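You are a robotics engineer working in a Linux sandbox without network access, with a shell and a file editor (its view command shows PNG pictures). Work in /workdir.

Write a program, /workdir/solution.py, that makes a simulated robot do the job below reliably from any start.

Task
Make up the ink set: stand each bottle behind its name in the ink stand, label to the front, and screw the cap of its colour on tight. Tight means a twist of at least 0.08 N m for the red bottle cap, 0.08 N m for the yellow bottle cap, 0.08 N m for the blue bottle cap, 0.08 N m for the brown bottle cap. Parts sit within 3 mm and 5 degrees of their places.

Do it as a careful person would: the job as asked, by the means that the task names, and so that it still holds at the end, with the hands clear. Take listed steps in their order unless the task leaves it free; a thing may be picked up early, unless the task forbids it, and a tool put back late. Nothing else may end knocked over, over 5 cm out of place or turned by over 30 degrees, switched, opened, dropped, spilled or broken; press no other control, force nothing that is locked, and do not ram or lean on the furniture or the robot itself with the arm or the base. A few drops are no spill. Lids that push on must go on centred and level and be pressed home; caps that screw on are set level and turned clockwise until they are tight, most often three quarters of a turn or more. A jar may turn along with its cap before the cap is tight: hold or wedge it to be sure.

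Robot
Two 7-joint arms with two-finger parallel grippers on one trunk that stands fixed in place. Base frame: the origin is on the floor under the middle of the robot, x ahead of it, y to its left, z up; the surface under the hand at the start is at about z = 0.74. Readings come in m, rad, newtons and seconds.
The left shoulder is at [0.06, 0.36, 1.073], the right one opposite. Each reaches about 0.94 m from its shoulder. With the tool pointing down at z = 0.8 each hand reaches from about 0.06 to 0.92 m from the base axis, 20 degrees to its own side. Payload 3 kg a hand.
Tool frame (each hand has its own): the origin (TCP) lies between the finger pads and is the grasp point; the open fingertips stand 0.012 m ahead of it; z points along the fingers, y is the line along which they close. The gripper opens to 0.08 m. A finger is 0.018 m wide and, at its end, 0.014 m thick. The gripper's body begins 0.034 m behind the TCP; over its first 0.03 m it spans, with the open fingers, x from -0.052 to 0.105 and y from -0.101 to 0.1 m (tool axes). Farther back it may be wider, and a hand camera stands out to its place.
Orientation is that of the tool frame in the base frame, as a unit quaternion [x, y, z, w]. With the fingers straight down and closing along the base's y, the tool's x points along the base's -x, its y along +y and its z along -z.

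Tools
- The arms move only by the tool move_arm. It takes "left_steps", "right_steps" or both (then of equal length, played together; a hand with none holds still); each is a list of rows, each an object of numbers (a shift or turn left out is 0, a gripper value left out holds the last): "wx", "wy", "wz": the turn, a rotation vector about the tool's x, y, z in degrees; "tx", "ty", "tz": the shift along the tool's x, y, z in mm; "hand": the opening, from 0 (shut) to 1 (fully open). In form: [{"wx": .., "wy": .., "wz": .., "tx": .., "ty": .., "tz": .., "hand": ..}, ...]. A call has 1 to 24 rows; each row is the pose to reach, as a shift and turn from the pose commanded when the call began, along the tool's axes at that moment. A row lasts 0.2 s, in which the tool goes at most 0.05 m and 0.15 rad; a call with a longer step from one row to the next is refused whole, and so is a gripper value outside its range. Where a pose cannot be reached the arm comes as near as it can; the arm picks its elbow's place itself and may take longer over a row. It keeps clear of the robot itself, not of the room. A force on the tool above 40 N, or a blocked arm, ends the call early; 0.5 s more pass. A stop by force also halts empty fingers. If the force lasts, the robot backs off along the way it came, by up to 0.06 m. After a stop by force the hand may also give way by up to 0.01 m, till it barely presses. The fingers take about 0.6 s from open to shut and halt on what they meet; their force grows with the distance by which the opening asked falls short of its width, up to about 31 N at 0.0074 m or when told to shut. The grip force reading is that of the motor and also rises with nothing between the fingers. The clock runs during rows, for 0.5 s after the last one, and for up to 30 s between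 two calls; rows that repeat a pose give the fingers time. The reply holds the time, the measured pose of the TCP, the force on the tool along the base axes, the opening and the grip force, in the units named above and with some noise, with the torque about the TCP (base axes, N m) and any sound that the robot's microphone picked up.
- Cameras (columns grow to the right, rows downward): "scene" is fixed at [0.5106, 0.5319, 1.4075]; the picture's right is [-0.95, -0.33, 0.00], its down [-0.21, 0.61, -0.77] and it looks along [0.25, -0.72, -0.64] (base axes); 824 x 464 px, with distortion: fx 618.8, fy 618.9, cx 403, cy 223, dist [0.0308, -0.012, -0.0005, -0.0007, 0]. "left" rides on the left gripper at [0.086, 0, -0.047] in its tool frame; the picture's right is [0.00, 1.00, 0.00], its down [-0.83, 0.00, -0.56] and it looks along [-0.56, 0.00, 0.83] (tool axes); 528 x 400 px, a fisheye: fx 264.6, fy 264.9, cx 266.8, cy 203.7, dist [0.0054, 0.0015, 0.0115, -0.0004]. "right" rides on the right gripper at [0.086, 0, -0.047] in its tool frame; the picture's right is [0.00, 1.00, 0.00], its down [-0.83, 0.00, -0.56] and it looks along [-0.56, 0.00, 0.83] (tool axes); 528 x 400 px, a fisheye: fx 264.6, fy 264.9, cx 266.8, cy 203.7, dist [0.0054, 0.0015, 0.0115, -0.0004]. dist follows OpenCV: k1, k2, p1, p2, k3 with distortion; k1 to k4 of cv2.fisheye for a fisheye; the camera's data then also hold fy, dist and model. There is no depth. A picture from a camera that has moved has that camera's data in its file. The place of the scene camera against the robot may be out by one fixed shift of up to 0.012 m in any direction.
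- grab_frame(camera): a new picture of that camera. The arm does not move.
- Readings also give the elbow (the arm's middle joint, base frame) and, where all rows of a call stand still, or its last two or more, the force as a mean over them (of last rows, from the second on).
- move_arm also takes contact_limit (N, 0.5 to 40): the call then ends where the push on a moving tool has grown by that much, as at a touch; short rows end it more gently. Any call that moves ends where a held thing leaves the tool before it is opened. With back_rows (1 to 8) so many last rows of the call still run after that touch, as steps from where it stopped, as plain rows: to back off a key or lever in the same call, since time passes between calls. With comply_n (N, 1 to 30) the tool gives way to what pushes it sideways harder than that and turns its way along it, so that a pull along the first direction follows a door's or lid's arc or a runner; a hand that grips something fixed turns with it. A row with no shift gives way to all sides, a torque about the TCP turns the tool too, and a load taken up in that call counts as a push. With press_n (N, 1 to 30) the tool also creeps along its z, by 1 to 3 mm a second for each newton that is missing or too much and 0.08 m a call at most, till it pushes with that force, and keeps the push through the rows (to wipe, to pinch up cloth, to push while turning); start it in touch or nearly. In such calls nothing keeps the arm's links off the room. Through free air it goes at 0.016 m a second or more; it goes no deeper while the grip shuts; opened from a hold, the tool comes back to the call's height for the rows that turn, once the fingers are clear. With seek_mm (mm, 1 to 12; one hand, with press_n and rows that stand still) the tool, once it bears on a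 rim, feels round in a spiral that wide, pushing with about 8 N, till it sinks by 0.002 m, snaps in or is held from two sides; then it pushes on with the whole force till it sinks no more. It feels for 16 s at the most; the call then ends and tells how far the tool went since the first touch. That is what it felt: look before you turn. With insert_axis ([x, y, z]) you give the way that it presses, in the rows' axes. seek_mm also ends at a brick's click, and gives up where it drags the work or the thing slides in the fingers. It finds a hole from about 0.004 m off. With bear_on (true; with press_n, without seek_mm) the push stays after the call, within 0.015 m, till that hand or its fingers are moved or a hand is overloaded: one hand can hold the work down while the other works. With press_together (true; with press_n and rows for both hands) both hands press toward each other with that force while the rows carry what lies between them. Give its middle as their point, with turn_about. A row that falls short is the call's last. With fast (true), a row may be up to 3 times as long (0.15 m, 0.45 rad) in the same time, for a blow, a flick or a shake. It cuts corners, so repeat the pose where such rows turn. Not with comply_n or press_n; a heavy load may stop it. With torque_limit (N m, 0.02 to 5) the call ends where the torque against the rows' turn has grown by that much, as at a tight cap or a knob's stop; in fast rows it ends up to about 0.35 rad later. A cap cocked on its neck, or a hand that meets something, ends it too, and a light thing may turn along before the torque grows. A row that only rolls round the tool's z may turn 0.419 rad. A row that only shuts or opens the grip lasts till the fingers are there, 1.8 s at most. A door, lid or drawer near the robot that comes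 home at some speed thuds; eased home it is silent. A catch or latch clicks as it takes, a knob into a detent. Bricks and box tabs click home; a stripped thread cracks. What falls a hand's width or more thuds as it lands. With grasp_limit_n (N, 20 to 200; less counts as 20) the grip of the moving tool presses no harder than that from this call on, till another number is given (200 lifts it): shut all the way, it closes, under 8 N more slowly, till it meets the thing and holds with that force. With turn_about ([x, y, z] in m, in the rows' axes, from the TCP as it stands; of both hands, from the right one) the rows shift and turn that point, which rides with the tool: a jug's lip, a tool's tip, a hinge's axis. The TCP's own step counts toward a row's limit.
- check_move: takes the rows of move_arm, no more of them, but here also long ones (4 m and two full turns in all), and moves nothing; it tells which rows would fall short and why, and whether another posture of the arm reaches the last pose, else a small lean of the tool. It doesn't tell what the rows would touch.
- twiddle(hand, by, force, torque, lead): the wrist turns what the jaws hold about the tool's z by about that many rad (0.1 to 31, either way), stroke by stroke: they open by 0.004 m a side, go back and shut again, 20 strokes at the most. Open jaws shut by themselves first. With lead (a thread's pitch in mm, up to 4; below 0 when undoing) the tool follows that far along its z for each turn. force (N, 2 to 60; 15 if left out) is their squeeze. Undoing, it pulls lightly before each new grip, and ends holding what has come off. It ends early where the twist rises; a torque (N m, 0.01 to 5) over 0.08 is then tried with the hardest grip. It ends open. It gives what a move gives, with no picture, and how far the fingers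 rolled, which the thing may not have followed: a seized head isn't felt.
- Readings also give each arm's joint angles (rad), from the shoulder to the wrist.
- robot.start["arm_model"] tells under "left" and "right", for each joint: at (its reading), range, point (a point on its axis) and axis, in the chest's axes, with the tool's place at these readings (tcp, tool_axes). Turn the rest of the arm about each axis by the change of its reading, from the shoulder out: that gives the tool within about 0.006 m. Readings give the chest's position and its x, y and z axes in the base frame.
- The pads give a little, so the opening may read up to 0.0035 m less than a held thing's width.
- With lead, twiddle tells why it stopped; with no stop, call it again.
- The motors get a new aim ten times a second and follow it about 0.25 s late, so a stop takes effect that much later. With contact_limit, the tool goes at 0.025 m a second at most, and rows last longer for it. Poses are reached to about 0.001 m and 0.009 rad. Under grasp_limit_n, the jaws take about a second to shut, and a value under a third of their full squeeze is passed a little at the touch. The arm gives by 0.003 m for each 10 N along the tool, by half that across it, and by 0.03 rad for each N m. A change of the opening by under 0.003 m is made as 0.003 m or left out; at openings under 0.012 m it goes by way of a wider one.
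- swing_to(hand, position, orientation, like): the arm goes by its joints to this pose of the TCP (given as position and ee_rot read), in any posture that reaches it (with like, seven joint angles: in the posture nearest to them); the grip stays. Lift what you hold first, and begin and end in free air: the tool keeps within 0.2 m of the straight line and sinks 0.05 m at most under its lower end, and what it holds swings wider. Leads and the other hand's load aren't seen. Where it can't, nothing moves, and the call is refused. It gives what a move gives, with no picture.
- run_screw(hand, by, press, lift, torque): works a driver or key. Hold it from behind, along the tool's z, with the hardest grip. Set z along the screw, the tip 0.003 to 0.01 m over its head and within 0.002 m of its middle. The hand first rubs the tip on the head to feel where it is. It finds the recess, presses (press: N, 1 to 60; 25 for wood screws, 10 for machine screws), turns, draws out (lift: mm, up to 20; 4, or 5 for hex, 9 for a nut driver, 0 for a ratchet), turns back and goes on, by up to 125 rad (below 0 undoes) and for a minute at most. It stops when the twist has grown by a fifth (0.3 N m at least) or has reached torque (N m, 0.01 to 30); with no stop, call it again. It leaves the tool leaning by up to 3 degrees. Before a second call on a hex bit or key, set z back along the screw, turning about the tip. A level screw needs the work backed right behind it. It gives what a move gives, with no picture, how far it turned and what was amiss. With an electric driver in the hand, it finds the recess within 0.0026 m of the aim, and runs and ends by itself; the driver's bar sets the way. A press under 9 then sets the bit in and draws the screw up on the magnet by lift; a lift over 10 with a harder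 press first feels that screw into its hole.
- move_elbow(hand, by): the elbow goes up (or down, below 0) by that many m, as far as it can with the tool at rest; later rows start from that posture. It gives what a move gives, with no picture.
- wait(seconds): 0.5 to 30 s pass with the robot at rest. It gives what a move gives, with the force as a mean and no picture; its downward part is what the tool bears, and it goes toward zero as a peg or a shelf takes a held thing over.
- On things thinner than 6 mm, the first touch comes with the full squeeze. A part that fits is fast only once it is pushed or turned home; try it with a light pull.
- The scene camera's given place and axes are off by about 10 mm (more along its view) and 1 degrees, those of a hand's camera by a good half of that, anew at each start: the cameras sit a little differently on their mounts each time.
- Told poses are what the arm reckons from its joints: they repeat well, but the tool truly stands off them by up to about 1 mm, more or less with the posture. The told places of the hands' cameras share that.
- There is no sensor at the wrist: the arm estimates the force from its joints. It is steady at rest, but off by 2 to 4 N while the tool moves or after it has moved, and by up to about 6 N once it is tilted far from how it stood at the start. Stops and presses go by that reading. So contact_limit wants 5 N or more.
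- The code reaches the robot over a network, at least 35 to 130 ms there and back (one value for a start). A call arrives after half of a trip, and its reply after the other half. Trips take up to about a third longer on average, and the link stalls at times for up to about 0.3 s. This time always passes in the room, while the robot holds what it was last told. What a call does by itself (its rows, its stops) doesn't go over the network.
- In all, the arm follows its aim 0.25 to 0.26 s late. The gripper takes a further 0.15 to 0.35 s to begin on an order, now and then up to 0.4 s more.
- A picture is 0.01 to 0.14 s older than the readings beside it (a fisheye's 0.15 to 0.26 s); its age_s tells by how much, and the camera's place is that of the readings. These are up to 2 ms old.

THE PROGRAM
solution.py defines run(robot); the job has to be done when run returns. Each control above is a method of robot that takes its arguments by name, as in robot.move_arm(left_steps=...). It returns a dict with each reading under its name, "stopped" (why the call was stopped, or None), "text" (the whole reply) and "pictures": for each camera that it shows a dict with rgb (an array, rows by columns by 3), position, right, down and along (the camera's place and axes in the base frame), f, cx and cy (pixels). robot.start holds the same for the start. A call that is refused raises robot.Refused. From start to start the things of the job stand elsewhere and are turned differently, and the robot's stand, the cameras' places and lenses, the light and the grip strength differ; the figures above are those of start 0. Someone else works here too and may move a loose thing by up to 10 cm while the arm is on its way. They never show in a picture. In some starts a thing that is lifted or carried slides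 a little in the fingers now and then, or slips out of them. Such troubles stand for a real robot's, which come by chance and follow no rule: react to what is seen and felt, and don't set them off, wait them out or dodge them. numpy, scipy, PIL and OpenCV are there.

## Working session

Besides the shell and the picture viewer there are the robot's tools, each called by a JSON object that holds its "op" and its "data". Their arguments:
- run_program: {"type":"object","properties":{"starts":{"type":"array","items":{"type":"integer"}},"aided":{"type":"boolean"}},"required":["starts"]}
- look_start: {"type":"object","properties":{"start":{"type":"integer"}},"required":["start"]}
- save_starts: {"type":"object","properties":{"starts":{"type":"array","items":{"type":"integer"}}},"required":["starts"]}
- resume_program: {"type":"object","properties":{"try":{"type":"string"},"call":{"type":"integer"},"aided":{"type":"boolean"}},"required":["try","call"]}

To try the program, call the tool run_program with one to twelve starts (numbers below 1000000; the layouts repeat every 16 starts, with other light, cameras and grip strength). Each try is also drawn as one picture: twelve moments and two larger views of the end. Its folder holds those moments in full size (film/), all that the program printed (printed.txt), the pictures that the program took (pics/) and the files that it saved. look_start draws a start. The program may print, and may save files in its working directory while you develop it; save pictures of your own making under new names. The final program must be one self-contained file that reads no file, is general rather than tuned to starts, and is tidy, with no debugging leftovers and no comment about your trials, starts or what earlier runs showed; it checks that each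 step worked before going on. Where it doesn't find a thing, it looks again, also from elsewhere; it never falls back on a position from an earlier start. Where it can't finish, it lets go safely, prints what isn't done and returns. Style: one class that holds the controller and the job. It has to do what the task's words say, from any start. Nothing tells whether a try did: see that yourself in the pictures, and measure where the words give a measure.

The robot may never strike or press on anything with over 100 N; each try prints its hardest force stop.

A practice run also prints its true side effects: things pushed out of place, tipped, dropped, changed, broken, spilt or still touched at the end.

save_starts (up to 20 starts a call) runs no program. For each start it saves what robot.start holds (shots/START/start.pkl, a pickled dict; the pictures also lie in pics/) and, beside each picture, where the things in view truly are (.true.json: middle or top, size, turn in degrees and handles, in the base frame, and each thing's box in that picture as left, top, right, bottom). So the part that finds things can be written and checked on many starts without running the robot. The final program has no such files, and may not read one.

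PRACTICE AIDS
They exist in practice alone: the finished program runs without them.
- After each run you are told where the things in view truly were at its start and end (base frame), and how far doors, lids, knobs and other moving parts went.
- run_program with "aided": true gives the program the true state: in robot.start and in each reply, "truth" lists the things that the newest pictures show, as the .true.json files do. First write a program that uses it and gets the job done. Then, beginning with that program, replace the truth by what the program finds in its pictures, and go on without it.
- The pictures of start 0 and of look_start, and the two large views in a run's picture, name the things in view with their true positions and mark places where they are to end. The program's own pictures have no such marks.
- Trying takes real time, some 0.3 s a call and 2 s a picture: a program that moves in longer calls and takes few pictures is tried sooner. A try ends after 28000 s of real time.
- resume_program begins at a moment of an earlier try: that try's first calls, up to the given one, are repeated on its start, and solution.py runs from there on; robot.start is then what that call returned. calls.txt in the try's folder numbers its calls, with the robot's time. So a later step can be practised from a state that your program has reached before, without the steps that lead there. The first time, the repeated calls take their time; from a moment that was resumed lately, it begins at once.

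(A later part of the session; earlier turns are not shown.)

View /workdir/pics/m_scene0.png

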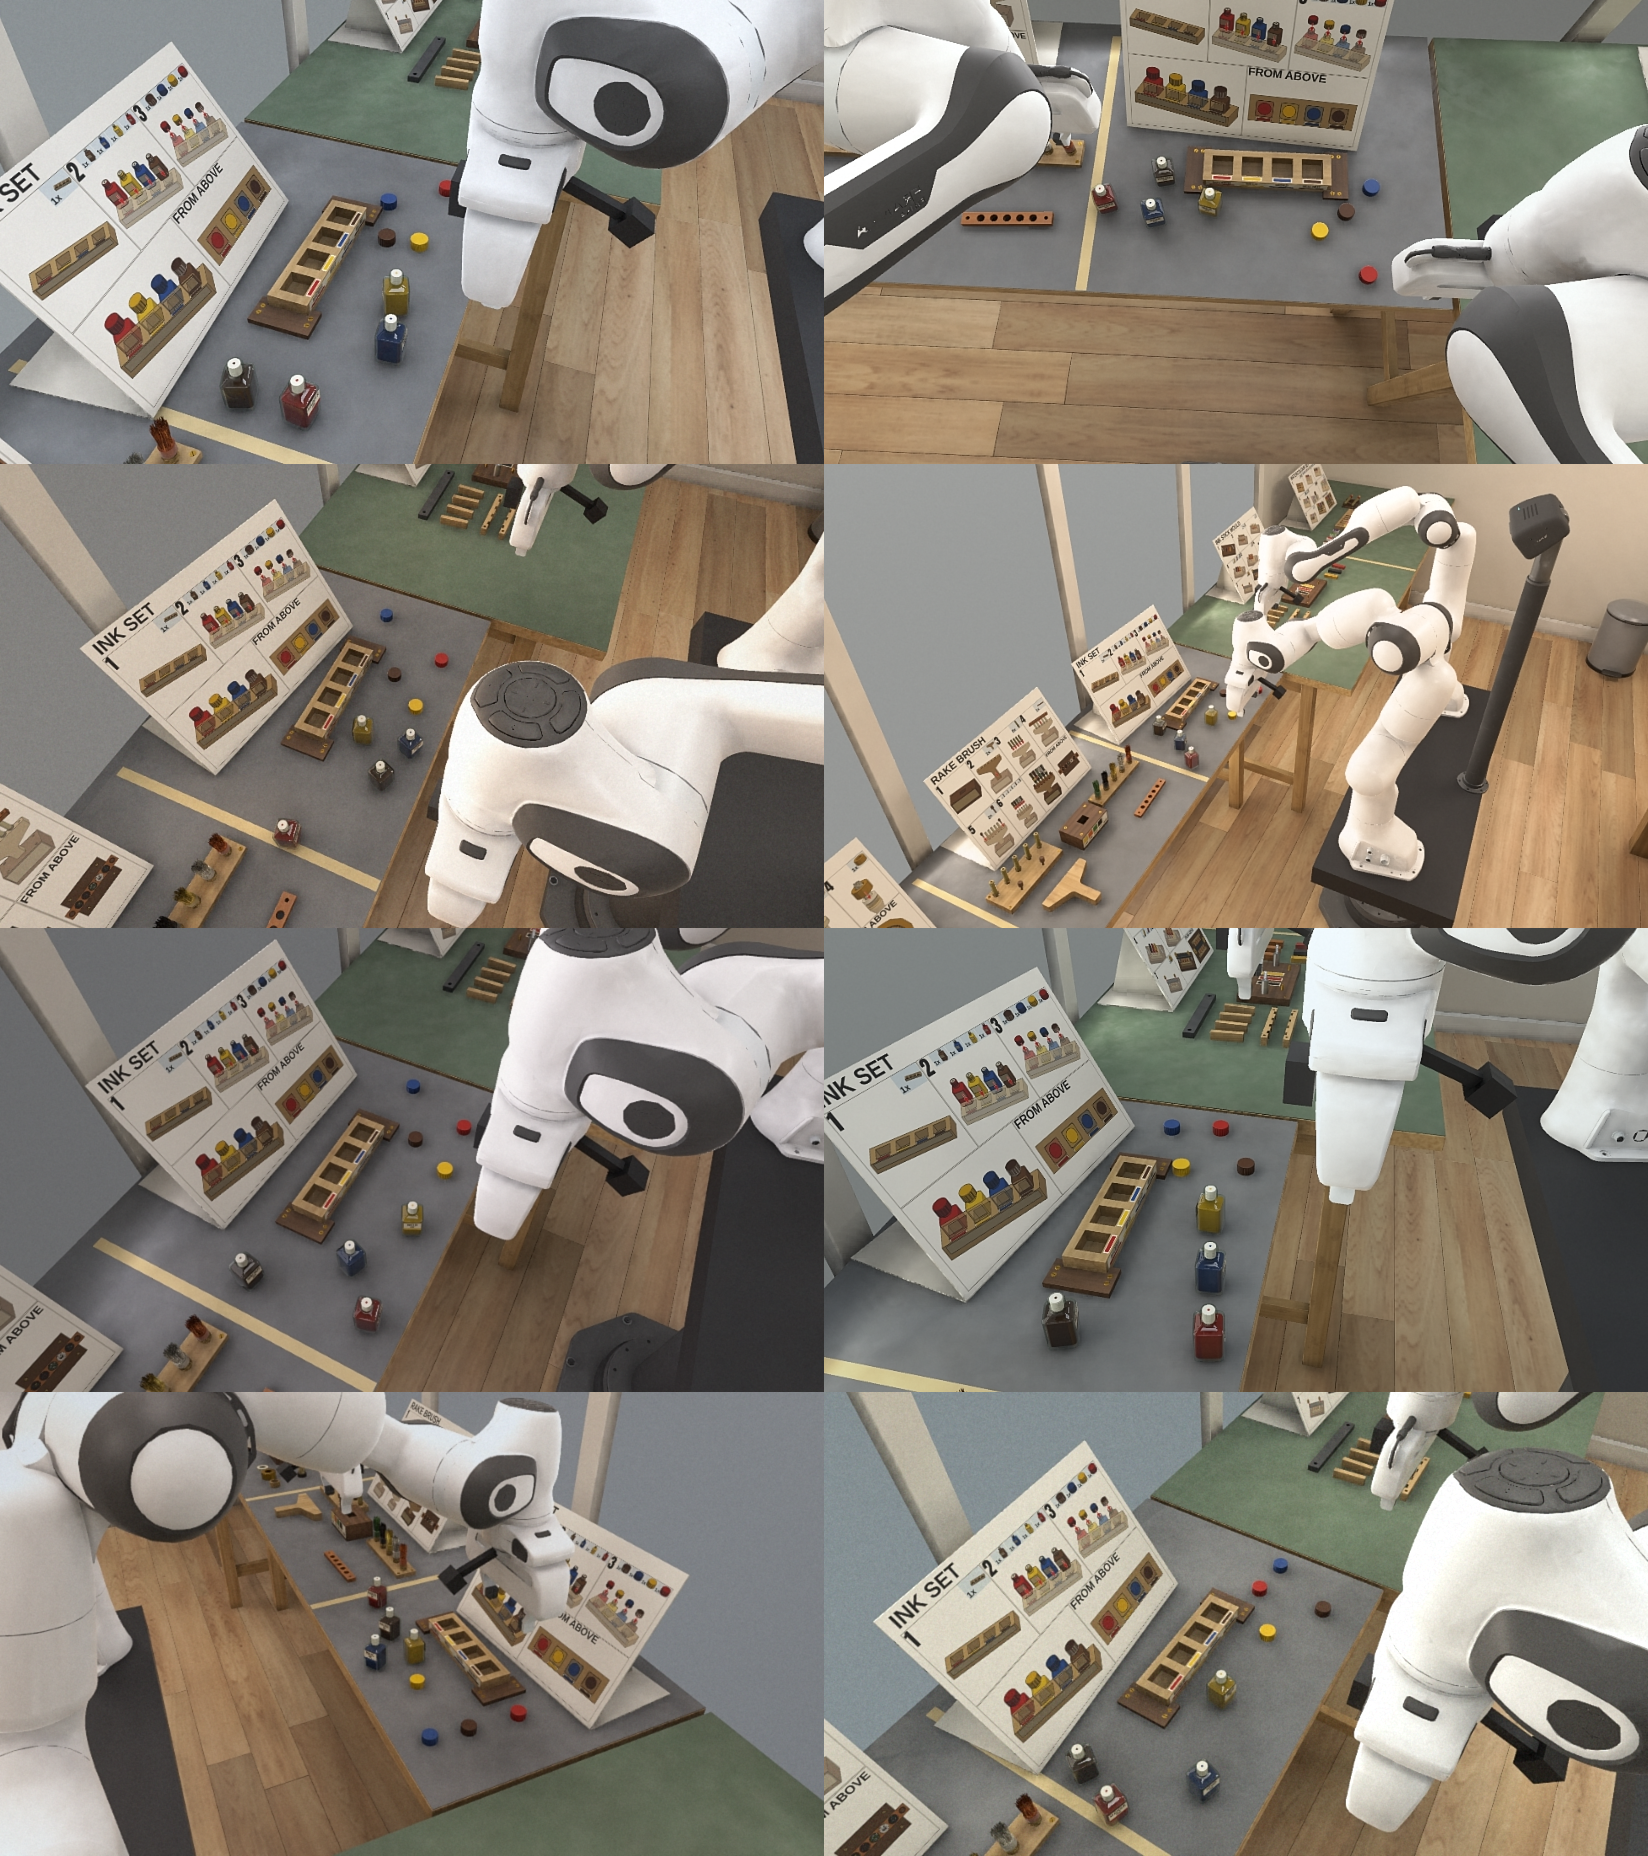

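View /workdir/pics/m_scene1.png

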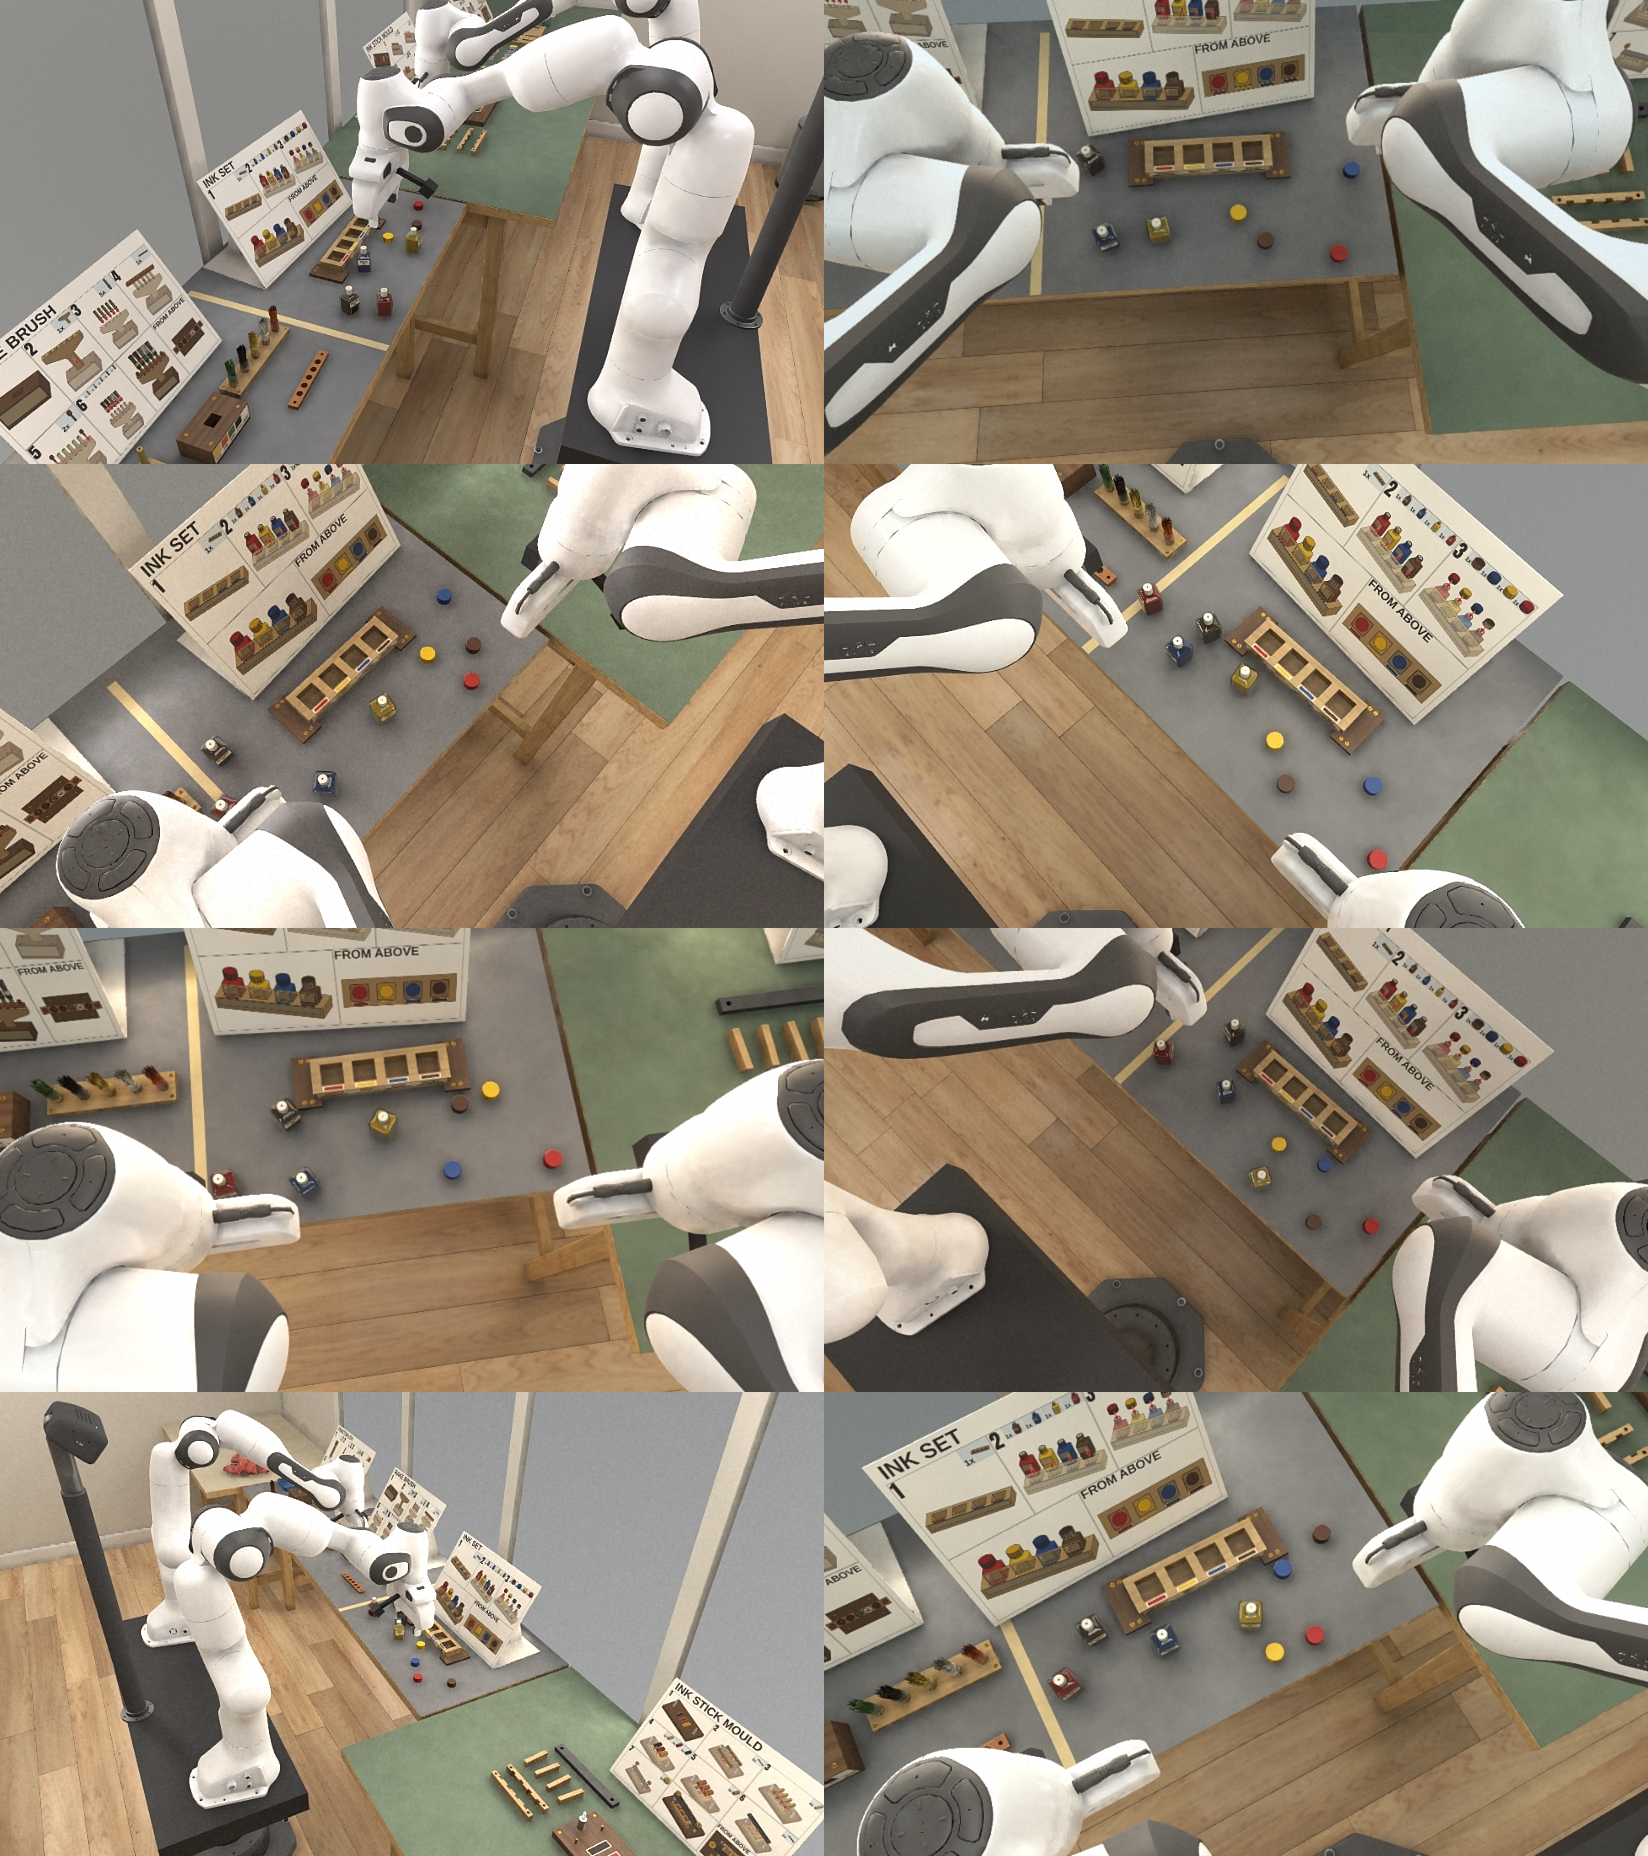

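```bash
cd /workdir; python3 -c "
from PIL import Image
W=Image.new('RGB',(528*3,400*3))
for i in range(9):
    W.paste(Image.open(f'shots/{i}/pics/000_left.png'),(528*(i%3),400*(i//3)))
W.save(f'pics/m_left.png')
"
```

```text
(no output)
```

View /workdir/pics/m_left.png

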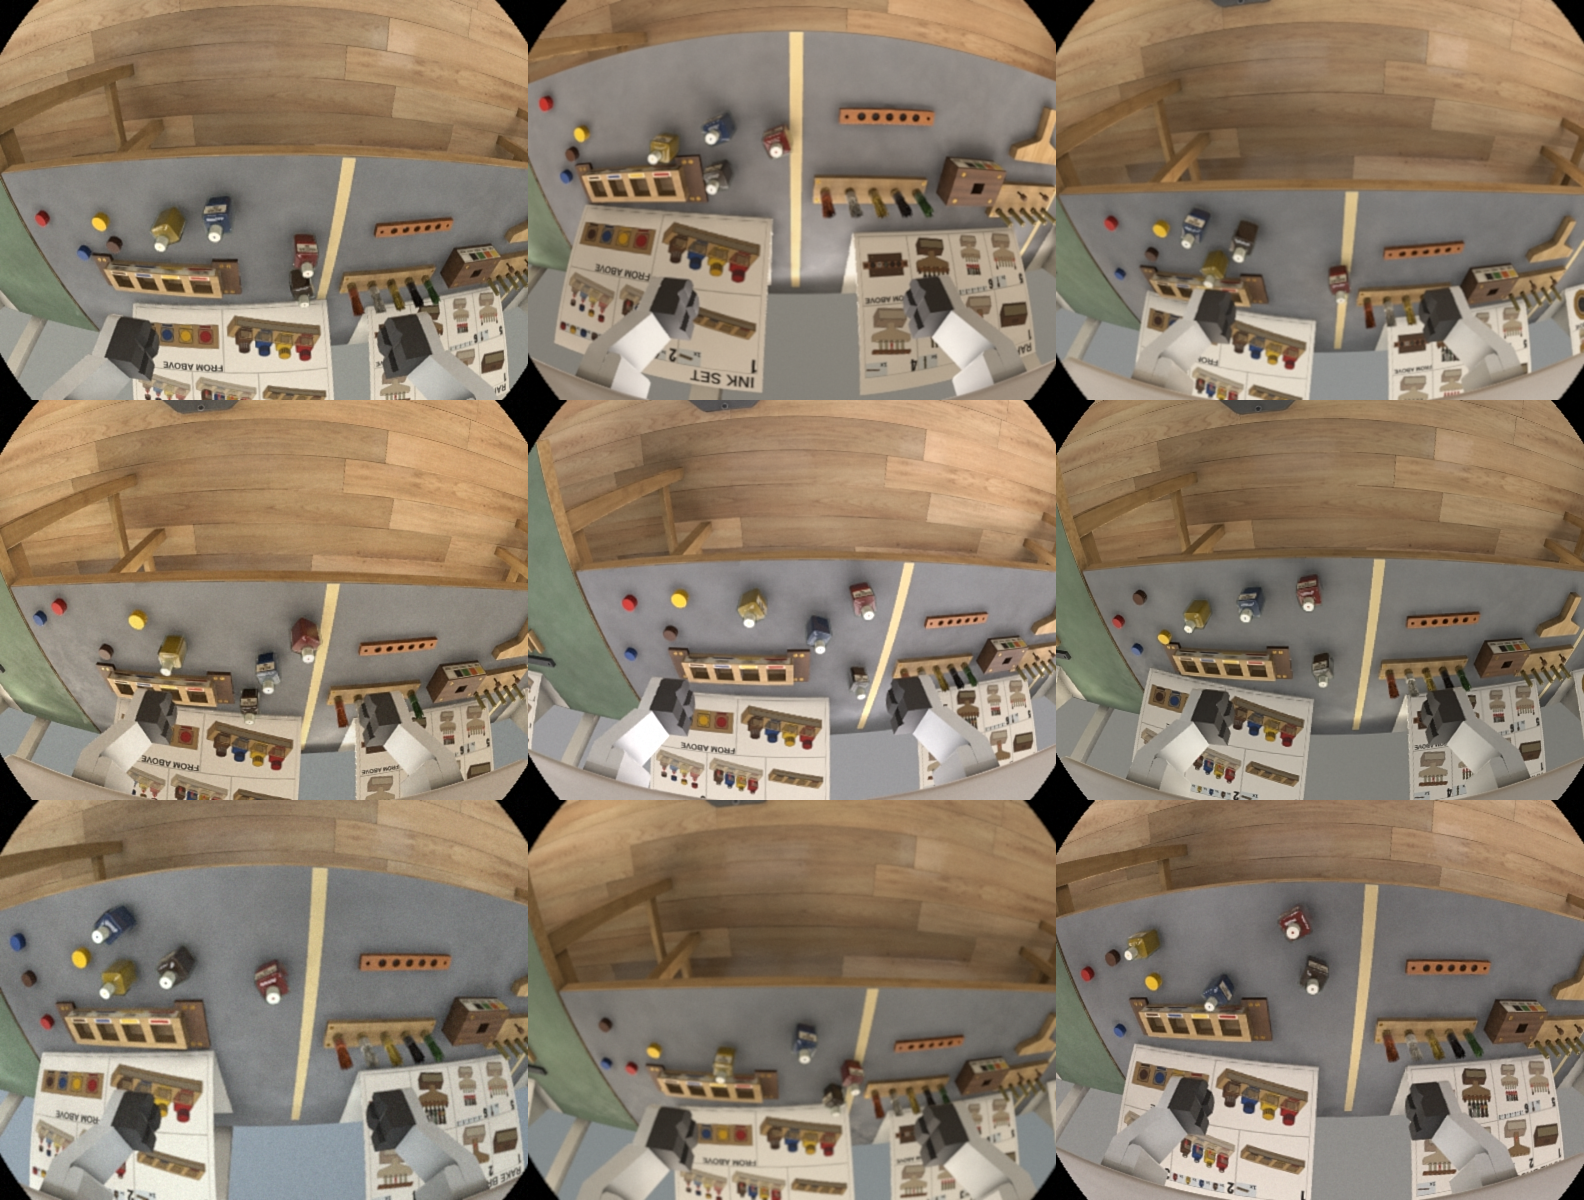

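```bash
cd /workdir; python3 -c "
import pickle,numpy as np
np.set_printoptions(precision=4,suppress=True,linewidth=200)
from scipy.spatial.transform import Rotation as R
for s in range(16):
    d=pickle.load(open(f'shots/{s}/start.pkl','rb'))
    for h in ['left','right']:
        c=d['pictures'][h]; Rt=R.from_quat(d[h+'_ee_rot']).as_matrix(); p=np.array(d[h+'_position'])
        print(s,h,Rt.T@(c['position']-p),Rt.T@c['along'],Rt.T@c['right'],c['f'],c['cx'],c['cy'],c['rgb'].shape,c['model'])
"
cat > solution.py <<'E'
import numpy as np, pickle, time
from scipy.spatial.transform import Rotation as R, Slerp
def down(yaw=0, lean=0, flip=False):
    return (R.from_euler('z',yaw,degrees=True)*R.from_euler('y',-lean,degrees=True)*R.from_quat([0,1,0,0])*R.from_euler('z',180 if flip else 0,degrees=True))
class C:
    def __init__(s,robot):
        s.r=robot; s.o=robot.start; s.log=[]
    def move(s,h,p,rot,hand=None,**kw):
        p0=np.array(s.o[h+'_position']); r0=R.from_quat(s.o[h+'_ee_rot'])
        d=r0.inv().apply(np.array(p)-p0); w=(r0.inv()*rot).as_rotvec()
        n=int(max(np.linalg.norm(d)/0.04,np.linalg.norm(w)/0.14))+1
        rows=[]
        for i in list(range(1,n+1))+[n]:
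            a=d*i/n*1000; b=np.degrees(w*i/n)
            row=dict(tx=a[0],ty=a[1],tz=a[2],wx=b[0],wy=b[1],wz=b[2])
            if hand is not None: row['hand']=hand
            rows.append({k:float(v) for k,v in row.items()})
        t=time.time()
        s.o=s.r.move_arm(**{h+'_steps':rows},**kw)
        print('move',h,p,'->',s.o[h+'_position'],np.degrees((rot.inv()*R.from_quat(s.o[h+'_ee_rot'])).magnitude()).round(2),s.o['stopped'],list(s.o['pictures']),round(time.time()-t,2))
        return s.o
    def grab(s,h):
        t=time.time()
        o=s.r.grab_frame(camera=h); s.log.append((h,dict(o),dict(s.o)))
        print('grab',round(time.time()-t,2))
        return o
def run(robot):
    c=C(robot)
    o=c.move('left',[0.66,0.1,0.95],down()); print(o['text']); print(o.keys())
    o=c.grab('left'); print(o['text']); print(o.keys())
    c.move('left',[0.70,0.1,0.88],down()); c.grab('left')
    c.move('left',[0.70,-0.03,0.86],down(-20)); c.grab('left')
    c.move('left',[0.74,-0.07,0.83],down(-20)); c.grab('left')
    c.move('left',[0.66,0.11,0.84],down(0)); c.grab('left')
    c.move('left',[0.58,0.11,0.84],down(0)); c.grab('left')
    c.move('left',[0.66,0.2,0.87],down(60)); c.grab('left')
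    c.move('left',[0.62,-0.1,0.87],down(-40)); c.grab('left')
    print(robot.check_move(left_steps=[dict(tx=-300,ty=0,tz=0)])['text'])
    pickle.dump([(h,{k:v for k,v in a.items()},{k:v for k,v in b.items() if k!='pictures'}) for h,a,b in c.log],open('log.pkl','wb'))
E
```

```text
0 left [ 0.0855  0.0003 -0.0469] [-0.5615  0.0001  0.8275] [-0.0004  1.     -0.0004] 264.6 266.8 203.7 (400, 528, 3) fisheye
0 right [ 0.0858  0.0006 -0.0482] [-0.5625  0.0003  0.8268] [-0.0001  1.     -0.0004] 264.6 266.8 203.7 (400, 528, 3) fisheye
1 left [ 0.0856 -0.0002 -0.0469] [-0.563  -0.0015  0.8264] [-0.0014  1.      0.001 ] 264.6 266.8 203.7 (400, 528, 3) fisheye
1 right [ 0.0854  0.0003 -0.0475] [-0.5627 -0.0013  0.8266] [-0.0009  1.      0.0009] 264.6 266.8 203.7 (400, 528, 3) fisheye
2 left [ 0.0857  0.0003 -0.0473] [-0.5626 -0.0004  0.8267] [-0.0019  1.     -0.0008] 264.6 266.8 203.7 (400, 528, 3) fisheye
2 right [ 0.0862 -0.0001 -0.0481] [-0.5627  0.0003  0.8267] [-0.0005  1.     -0.0007] 264.6 266.8 203.7 (400, 528, 3) fisheye
3 left [ 0.0857  0.0002 -0.0469] [-0.5641 -0.0007  0.8258] [-0.0016  1.     -0.0001] 264.6 266.8 203.7 (400, 528, 3) fisheye
3 right [ 0.0862  0.0003 -0.0479] [-0.564   0.0002  0.8257] [-0.002   1.     -0.0016] 264.6 266.8 203.7 (400, 528, 3) fisheye
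4 left [ 0.086  0.    -0.047] [-0.5624 -0.001   0.8268] [-0.0009  1.      0.0007] 264.6 266.8 203.7 (400, 528, 3) fisheye
4 right [ 0.0858 -0.0004 -0.0479] [-0.5615 -0.0006  0.8275] [0.0005 1.     0.001 ] 264.6 266.8 203.7 (400, 528, 3) fisheye
5 left [ 0.0859  0.0002 -0.0468] [-0.5628 -0.0011  0.8267] [0.0006 1.     0.0018] 264.6 266.8 203.7 (400, 528, 3) fisheye
5 right [ 0.0858 -0.0008 -0.0481] [-0.5624 -0.0006  0.8269] [0.0003 1.     0.0009] 264.6 266.8 203.7 (400, 528, 3) fisheye
6 left [ 0.0858  0.     -0.0465] [-0.5615  0.001   0.8274] [-0.0001  1.     -0.0014] 264.6 266.8 203.7 (400, 528, 3) fisheye
6 right [ 0.0851 -0.0003 -0.048 ] [-0.5616  0.0005  0.8274] [-0.0003  1.     -0.0008] 264.6 266.8 203.7 (400, 528, 3) fisheye
7 left [ 0.0861  0.0001 -0.0471] [-0.5612 -0.0022  0.8276] [-0.0005  1.      0.0023] 264.6 266.8 203.7 (400, 528, 3) fisheye
7 right [ 0.0862 -0.0005 -0.0477] [-0.5618 -0.0012  0.8273] [0.     1.     0.0015] 264.6 266.8 203.7 (400, 528, 3) fisheye
8 left [ 0.086  -0.0003 -0.0468] [-0.5615  0.0028  0.8275] [ 0.0014  1.     -0.0024] 264.6 266.8 203.7 (400, 528, 3) fisheye
8 right [ 0.0856 -0.0008 -0.0481] [-0.5615  0.0031  0.8275] [ 0.0013  1.     -0.0028] 264.6 266.8 203.7 (400, 528, 3) fisheye
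9 left [ 0.0857  0.0002 -0.0468] [-0.5605  0.0006  0.8281] [-0.001   1.     -0.0014] 264.6 266.8 203.7 (400, 528, 3) fisheye
9 right [ 0.0866  0.0003 -0.0479] [-0.5608 -0.0001  0.8279] [-0.0013  1.     -0.0007] 264.6 266.8 203.7 (400, 528, 3) fisheye
10 left [ 0.0862 -0.0001 -0.0468] [-0.5632  0.001   0.8264] [0.0018 1.     0.0001] 264.6 266.8 203.7 (400, 528, 3) fisheye
10 right [ 0.0854 -0.0007 -0.048 ] [-0.5628  0.001   0.8266] [0.0018 1.     0.    ] 264.6 266.8 203.7 (400, 528, 3) fisheye
11 left [ 0.0857  0.0002 -0.0465] [-0.5629 -0.0001  0.8266] [-0.0002  1.     -0.    ] 264.6 266.8 203.7 (400, 528, 3) fisheye
11 right [ 0.0862 -0.0004 -0.048 ] [-0.5622 -0.0002  0.827 ] [0.0006 1.     0.0005] 264.6 266.8 203.7 (400, 528, 3) fisheye
12 left [ 0.0858  0.0001 -0.0468] [-0.5622  0.0012  0.827 ] [0.0021 1.     0.    ] 264.6 266.8 203.7 (400, 528, 3) fisheye
12 right [ 0.0855 -0.0002 -0.0465] [-0.5628  0.001   0.8267] [0.0022 1.     0.0002] 264.6 266.8 203.7 (400, 528, 3) fisheye
13 left [ 0.0857  0.0001 -0.0465] [-0.5636  0.0006  0.8261] [0.0019 1.     0.0006] 264.6 266.8 203.7 (400, 528, 3) fisheye
13 right [ 0.0858  0.0007 -0.0483] [-0.5633  0.0005  0.8262] [0.0014 1.     0.0003] 264.6 266.8 203.7 (400, 528, 3) fisheye
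14 left [ 0.0856 -0.0003 -0.0465] [-0.5627  0.0015  0.8267] [ 0.0011  1.     -0.0011] 264.6 266.8 203.7 (400, 528, 3) fisheye
14 right [ 0.0855  0.0006 -0.048 ] [-0.5629  0.0004  0.8264] [-0.0002  1.     -0.0007] 264.6 266.8 203.7 (400, 528, 3) fisheye
15 left [ 0.0858 -0.     -0.0466] [-0.5618  0.0001  0.8273] [-0.0011  1.     -0.0008] 264.6 266.8 203.7 (400, 528, 3) fisheye
15 right [ 0.0854  0.0001 -0.048 ] [-0.5617  0.0004  0.8274] [-0.0002  1.     -0.0006] 264.6 266.8 203.7 (400, 528, 3) fisheye
```

{"op": "run_program", "data": {"starts": [1], "aided": true}}

```text
start 1: the program ran to its end; ended at 16 s after 17 calls; force stops 0; side effects: none; picture: runs/002_start1/film.png
truly, at the start (base frame, m): madder ink bottle middle [0.656, 0.204, 0.775], turned -70.0 degrees; weld ink bottle middle [0.659, 0.025, 0.775], turned -104.0 degrees; woad ink bottle middle [0.635, 0.119, 0.775], turned -73.0 degrees; walnut ink bottle middle [0.712, 0.109, 0.775], turned -77.0 degrees; red bottle cap middle [0.55, -0.242, 0.748], turned -66.0 degrees; yellow bottle cap middle [0.622, -0.162, 0.748], turned -98.0 degrees; blue bottle cap middle [0.709, -0.253, 0.748], turned -107.0 degrees; brown bottle cap middle [0.661, -0.208, 0.748], turned -91.0 degrees; pine brush head middle [0.75, 0.278, 0.786], turned -90.0 degrees; hemp brush head middle [0.75, 0.319, 0.786], turned -90.0 degrees; flax brush head middle [0.75, 0.36, 0.786], turned -90.0 degrees; brush yoke middle [0.62, 0.37, 0.745], turned -87.0 degrees; heather brush head middle [0.75, 0.401, 0.786], turned -90.0 degrees; rush brush head middle [0.75, 0.442, 0.786], turned -90.0 degrees
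truly, at the end (base frame, m): madder ink bottle middle [0.656, 0.204, 0.775], turned -70.0 degrees; weld ink bottle middle [0.659, 0.025, 0.775], turned -104.0 degrees; woad ink bottle middle [0.635, 0.119, 0.775], turned -73.0 degrees; walnut ink bottle middle [0.712, 0.109, 0.775], turned -77.0 degrees; red bottle cap middle [0.55, -0.242, 0.748], turned -66.0 degrees; yellow bottle cap middle [0.622, -0.162, 0.748], turned -98.0 degrees; blue bottle cap middle [0.709, -0.253, 0.748], turned -107.0 degrees; brown bottle cap middle [0.661, -0.208, 0.748], turned -91.0 degrees; ink stand middle [0.73, -0.07, 0.754], turned -90.0 degrees; ink set leaflet middle [0.893, -0.029, 0.873], turned -94.0 degrees; pine brush head middle [0.75, 0.278, 0.786], turned -90.0 degrees; hemp brush head middle [0.75, 0.319, 0.786], turned -90.0 degrees
move left [0.66, 0.1, 0.95] -> [0.6598, 0.0998, 0.9497] 0.0 None [] 0.41
t: 1.9
left_position: [0.6598, 0.0998, 0.9497]
left_ee_rot: [0.0, 1.0, 0.0, 0.0]
left_ft_force: [0.9, -0.2, 0.2]
left_wrist_torque: [0.06, -0.11, 0.0]
left_opening: 0.0802
left_grasp_force: 0.1
left_joint angles: [0.272, 0.449, 0.154, 1.777, -0.082, 0.925, 0.461]
left_elbow: [0.259, 0.2911, 1.3231]
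right_position: [0.4409, -0.2718, 1.0793]
right_ee_rot: [0.0, 1.0, 0.0, 0.0]
right_ft_force: [-0.2, -2.7, 0.1]
right_wrist_torque: [0.23, 0.01, 0.03]
right_opening: 0.0802
right_grasp_force: 0.1
right_joint angles: [0.126, -0.49, 0.094, 2.541, 0.051, 1.091, 0.187]
right_elbow: [-0.0172, -0.3619, 1.3901]
left joints allow a turn about the tool's z of: [4.538, -1.745]
chest position: [-0.0, -0.0001, 1.0728]
chest axes: [[1.0, -0.0001, 0.0], [0.0001, 1.0, 0.0], [0.0, 0.0, 1.0]]
dict_keys(['stopped', 'text', 't', 'left_position', 'left_ee_rot', 'left_ft_force', 'left_wrist_torque', 'left_opening', 'left_grasp_force', 'left_joint angles', 'left_elbow', 'right_position', 'right_ee_rot', 'right_ft_force', 'right_wrist_torque', 'right_opening', 'right_grasp_force', 'right_joint angles', 'right_elbow', "left joints allow a turn about the tool's z of", 'chest position', 'chest axes', 'truth', 'pictures'])
grab 0.58
taken
dict_keys(['stopped', 'text', 'taken', 'truth', 'pictures'])
move left [0.7, 0.1, 0.88] -> [0.7003, 0.1, 0.8791] 0.11 None [] 0.29
grab 0.51
move left [0.7, -0.03, 0.86] -> [0.6995, -0.0295, 0.8609] 0.27 None [] 0.35
grab 0.63
move left [0.74, -0.07, 0.83] -> [0.7402, -0.0703, 0.8299] 0.46 None [] 0.27
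grab 0.45
move left [0.66, 0.11, 0.84] -> [0.6599, 0.1099, 0.841] 0.36 None [] 0.4
grab 0.47
move left [0.58, 0.11, 0.84] -> [0.5794, 0.1102, 0.8401] 0.16 None [] 0.27
grab 0.45
move left [0.66, 0.2, 0.87] -> [0.6602, 0.1992, 0.8703] 0.15 None [] 0.46
grab 0.74
move left [0.62, -0.1, 0.87] -> [0.62, -0.0999, 0.8691] 0.12 None [] 0.68
grab 0.56
left hand would fall short: row 1 (row 1: the arm is stretched; short by 0.217 m and 0.0 rad; no clear posture reaches the last pose from here)
```

```bash
cd /workdir; ls -R runs/002_start1 | head -60; cat runs/002_start1/calls.txt | head -8 | cut -c1-250; python3 -c "
from PIL import Image
import glob
fs=sorted(glob.glob('runs/002_start1/pics/*left.png'))
print(fs)
fs=fs[-8:]
W=Image.new('RGB',(528*3,400*3))
for i,f in enumerate(fs):
    W.paste(Image.open(f).rotate(180),(528*(i%3),400*(i//3)))
W.save(f'pics/m.png')
"
```

```text
runs/002_start1:
calls.txt
film
film.png
log.pkl
pics
printed.txt
solution.py

runs/002_start1/film:
00_0s.png
01_0s.png
02_5s.png
03_5s.png
04_5s.png
05_5s.png
06_12s.png
07_12s.png
08_12s.png
09_12s.png
10_16s.png
11_16s.png

runs/002_start1/pics:
000_left.json
000_left.png
000_right.json
000_right.png
000_scene.json
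000_scene.png
002_left.json
002_left.png
004_left.json
004_left.png
007_left.json
007_left.png
009_left.json
009_left.png
011_left.json
011_left.png
013_left.json
013_left.png
016_left.json
016_left.png
018_left.json
018_left.png
1 1.9 s move_arm
2 2.0 s grab_frame
3 3.4 s move_arm
4 3.5 s grab_frame
5 5.0 s move_arm
6 5.1 s grab_frame
7 6.4 s move_arm
8 6.5 s grab_frame
['runs/002_start1/pics/000_left.png', 'runs/002_start1/pics/002_left.png', 'runs/002_start1/pics/004_left.png', 'runs/002_start1/pics/007_left.png', 'runs/002_start1/pics/009_left.png', 'runs/002_start1/pics/011_left.png', 'runs/002_start1/pics/013_left.png', 'runs/002_start1/pics/016_left.png', 'runs/002_start1/pics/018_left.png']
```

View /workdir/pics/m.png

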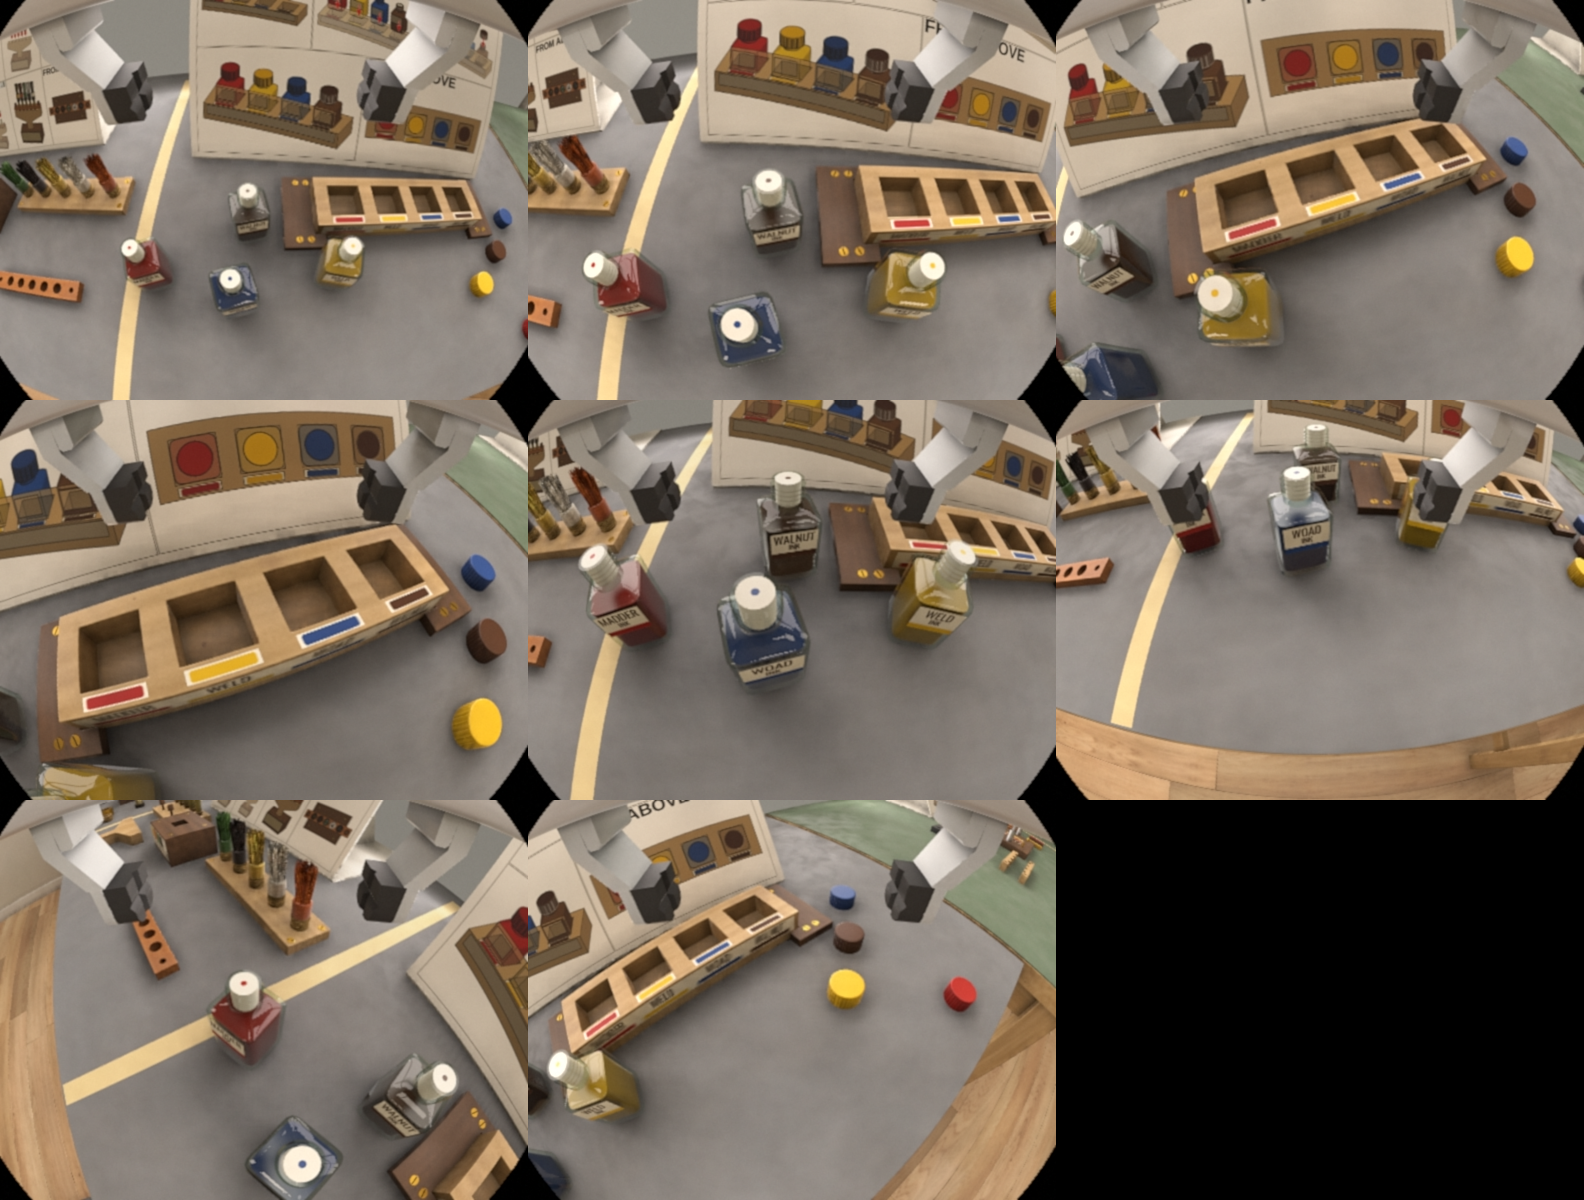

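```bash
cd /workdir; mkdir -p dev; cat > dev/cam.py <<'E'
import numpy as np, cv2
class Cam:
    def __init__(s,pic):
        s.rgb=pic['rgb']; s.p=np.array(pic['position'],float)
        M=np.array([pic['right'],pic['down'],pic['along']],float).T
        u,_,vt=np.linalg.svd(M); s.R=u@vt
        s.f=np.array([pic['f'],pic['fy']]); s.c=np.array([pic['cx'],pic['cy']]); s.k=np.array(pic['dist']); s.fish=pic['model']=='fisheye'
    def project(s,P):
        q=(np.asarray(P,float)-s.p)@s.R
        if s.fish:
            r=np.hypot(q[...,0],q[...,1])+1e-12; t=np.arctan2(r,q[...,2]); t2=t*t; k=s.k
            d=t*(1+t2*(k[0]+t2*(k[1]+t2*(k[2]+t2*k[3]))))
            return q[...,:2]*(d/r)[...,None]*s.f+s.c
        x=q[...,0]/q[...,2]; y=q[...,1]/q[...,2]; r2=x*x+y*y; k=s.k
        g=1+r2*(k[0]+r2*(k[1]+r2*k[4]))
        return np.stack([x*g+2*k[2]*x*y+k[3]*(r2+2*x*x),y*g+k[2]*(r2+2*y*y)+2*k[3]*x*y],-1)*s.f+s.c
    def sample(s,P):
        uv=s.project(P).astype(np.float32)
        return cv2.remap(s.rgb,uv[...,0],uv[...,1],cv2.INTER_CUBIC)
    def top(s,c,z,hx,hy,res):
        xs=c[0]+np.arange(hx,-hx,-res); ys=c[1]+np.arange(hy,-hy,-res)
        X,Y=np.meshgrid(xs,ys,indexing='ij')
        return s.sample(np.stack([X,Y,np.full_like(X,z)],-1))
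E
python3 -c "
import sys; sys.path.insert(0,'dev')
from cam import *
import pickle
from PIL import Image
L=pickle.load(open('runs/002_start1/log.pkl','rb'))
print(L[3][1]['truth'] if not isinstance(L[3][1]['truth'],list) else L[3][1]['truth'][:3])
ims=[]
for i in [2,3]:
    c=Cam(L[i][1]['pictures']['left'])
    print(L[i][1]['pictures']['left']['age_s'], c.p, L[i][2]['left_position'])
    ims.append(c.top([0.73,-0.07],0.768,0.05,0.15,0.0002))
Image.fromarray(np.vstack(ims)).save('pics/m.png')
a=Image.fromarray(L[5][1]['pictures']['left']['rgb']).rotate(180).crop((100,10,420,190)).resize((1280,720),Image.LANCZOS)
b=Image.fromarray(L[4][1]['pictures']['left']['rgb']).rotate(180).crop((30,60,350,300)).resize((1280,960),Image.LANCZOS)
W=Image.new('RGB',(1280,1680)); W.paste(a,(0,0)); W.paste(b,(0,720)); W.save('pics/m2.png')
"
```

```text
[{'name': 'madder ink bottle', 'centre': [0.656, 0.204, 0.775], 'size': [0.036, 0.036, 0.07], 'yaw': -70.0, 'tilt': 0, 'foot_top_z': [0.74, 0.81]}, {'name': 'weld ink bottle', 'centre': [0.659, 0.025, 0.775], 'size': [0.036, 0.036, 0.07], 'yaw': -104.0, 'tilt': 0, 'foot_top_z': [0.74, 0.81]}, {'name': 'woad ink bottle', 'centre': [0.635, 0.119, 0.775], 'size': [0.036, 0.036, 0.07], 'yaw': -73.0, 'tilt': 0, 'foot_top_z': [0.74, 0.81]}]
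0.245 [6.188e-01 1.000e-04 9.082e-01] [0.6995, -0.0295, 0.8609]
0.246 [ 0.66   -0.0407  0.8772] [0.7402, -0.0703, 0.8299]
```

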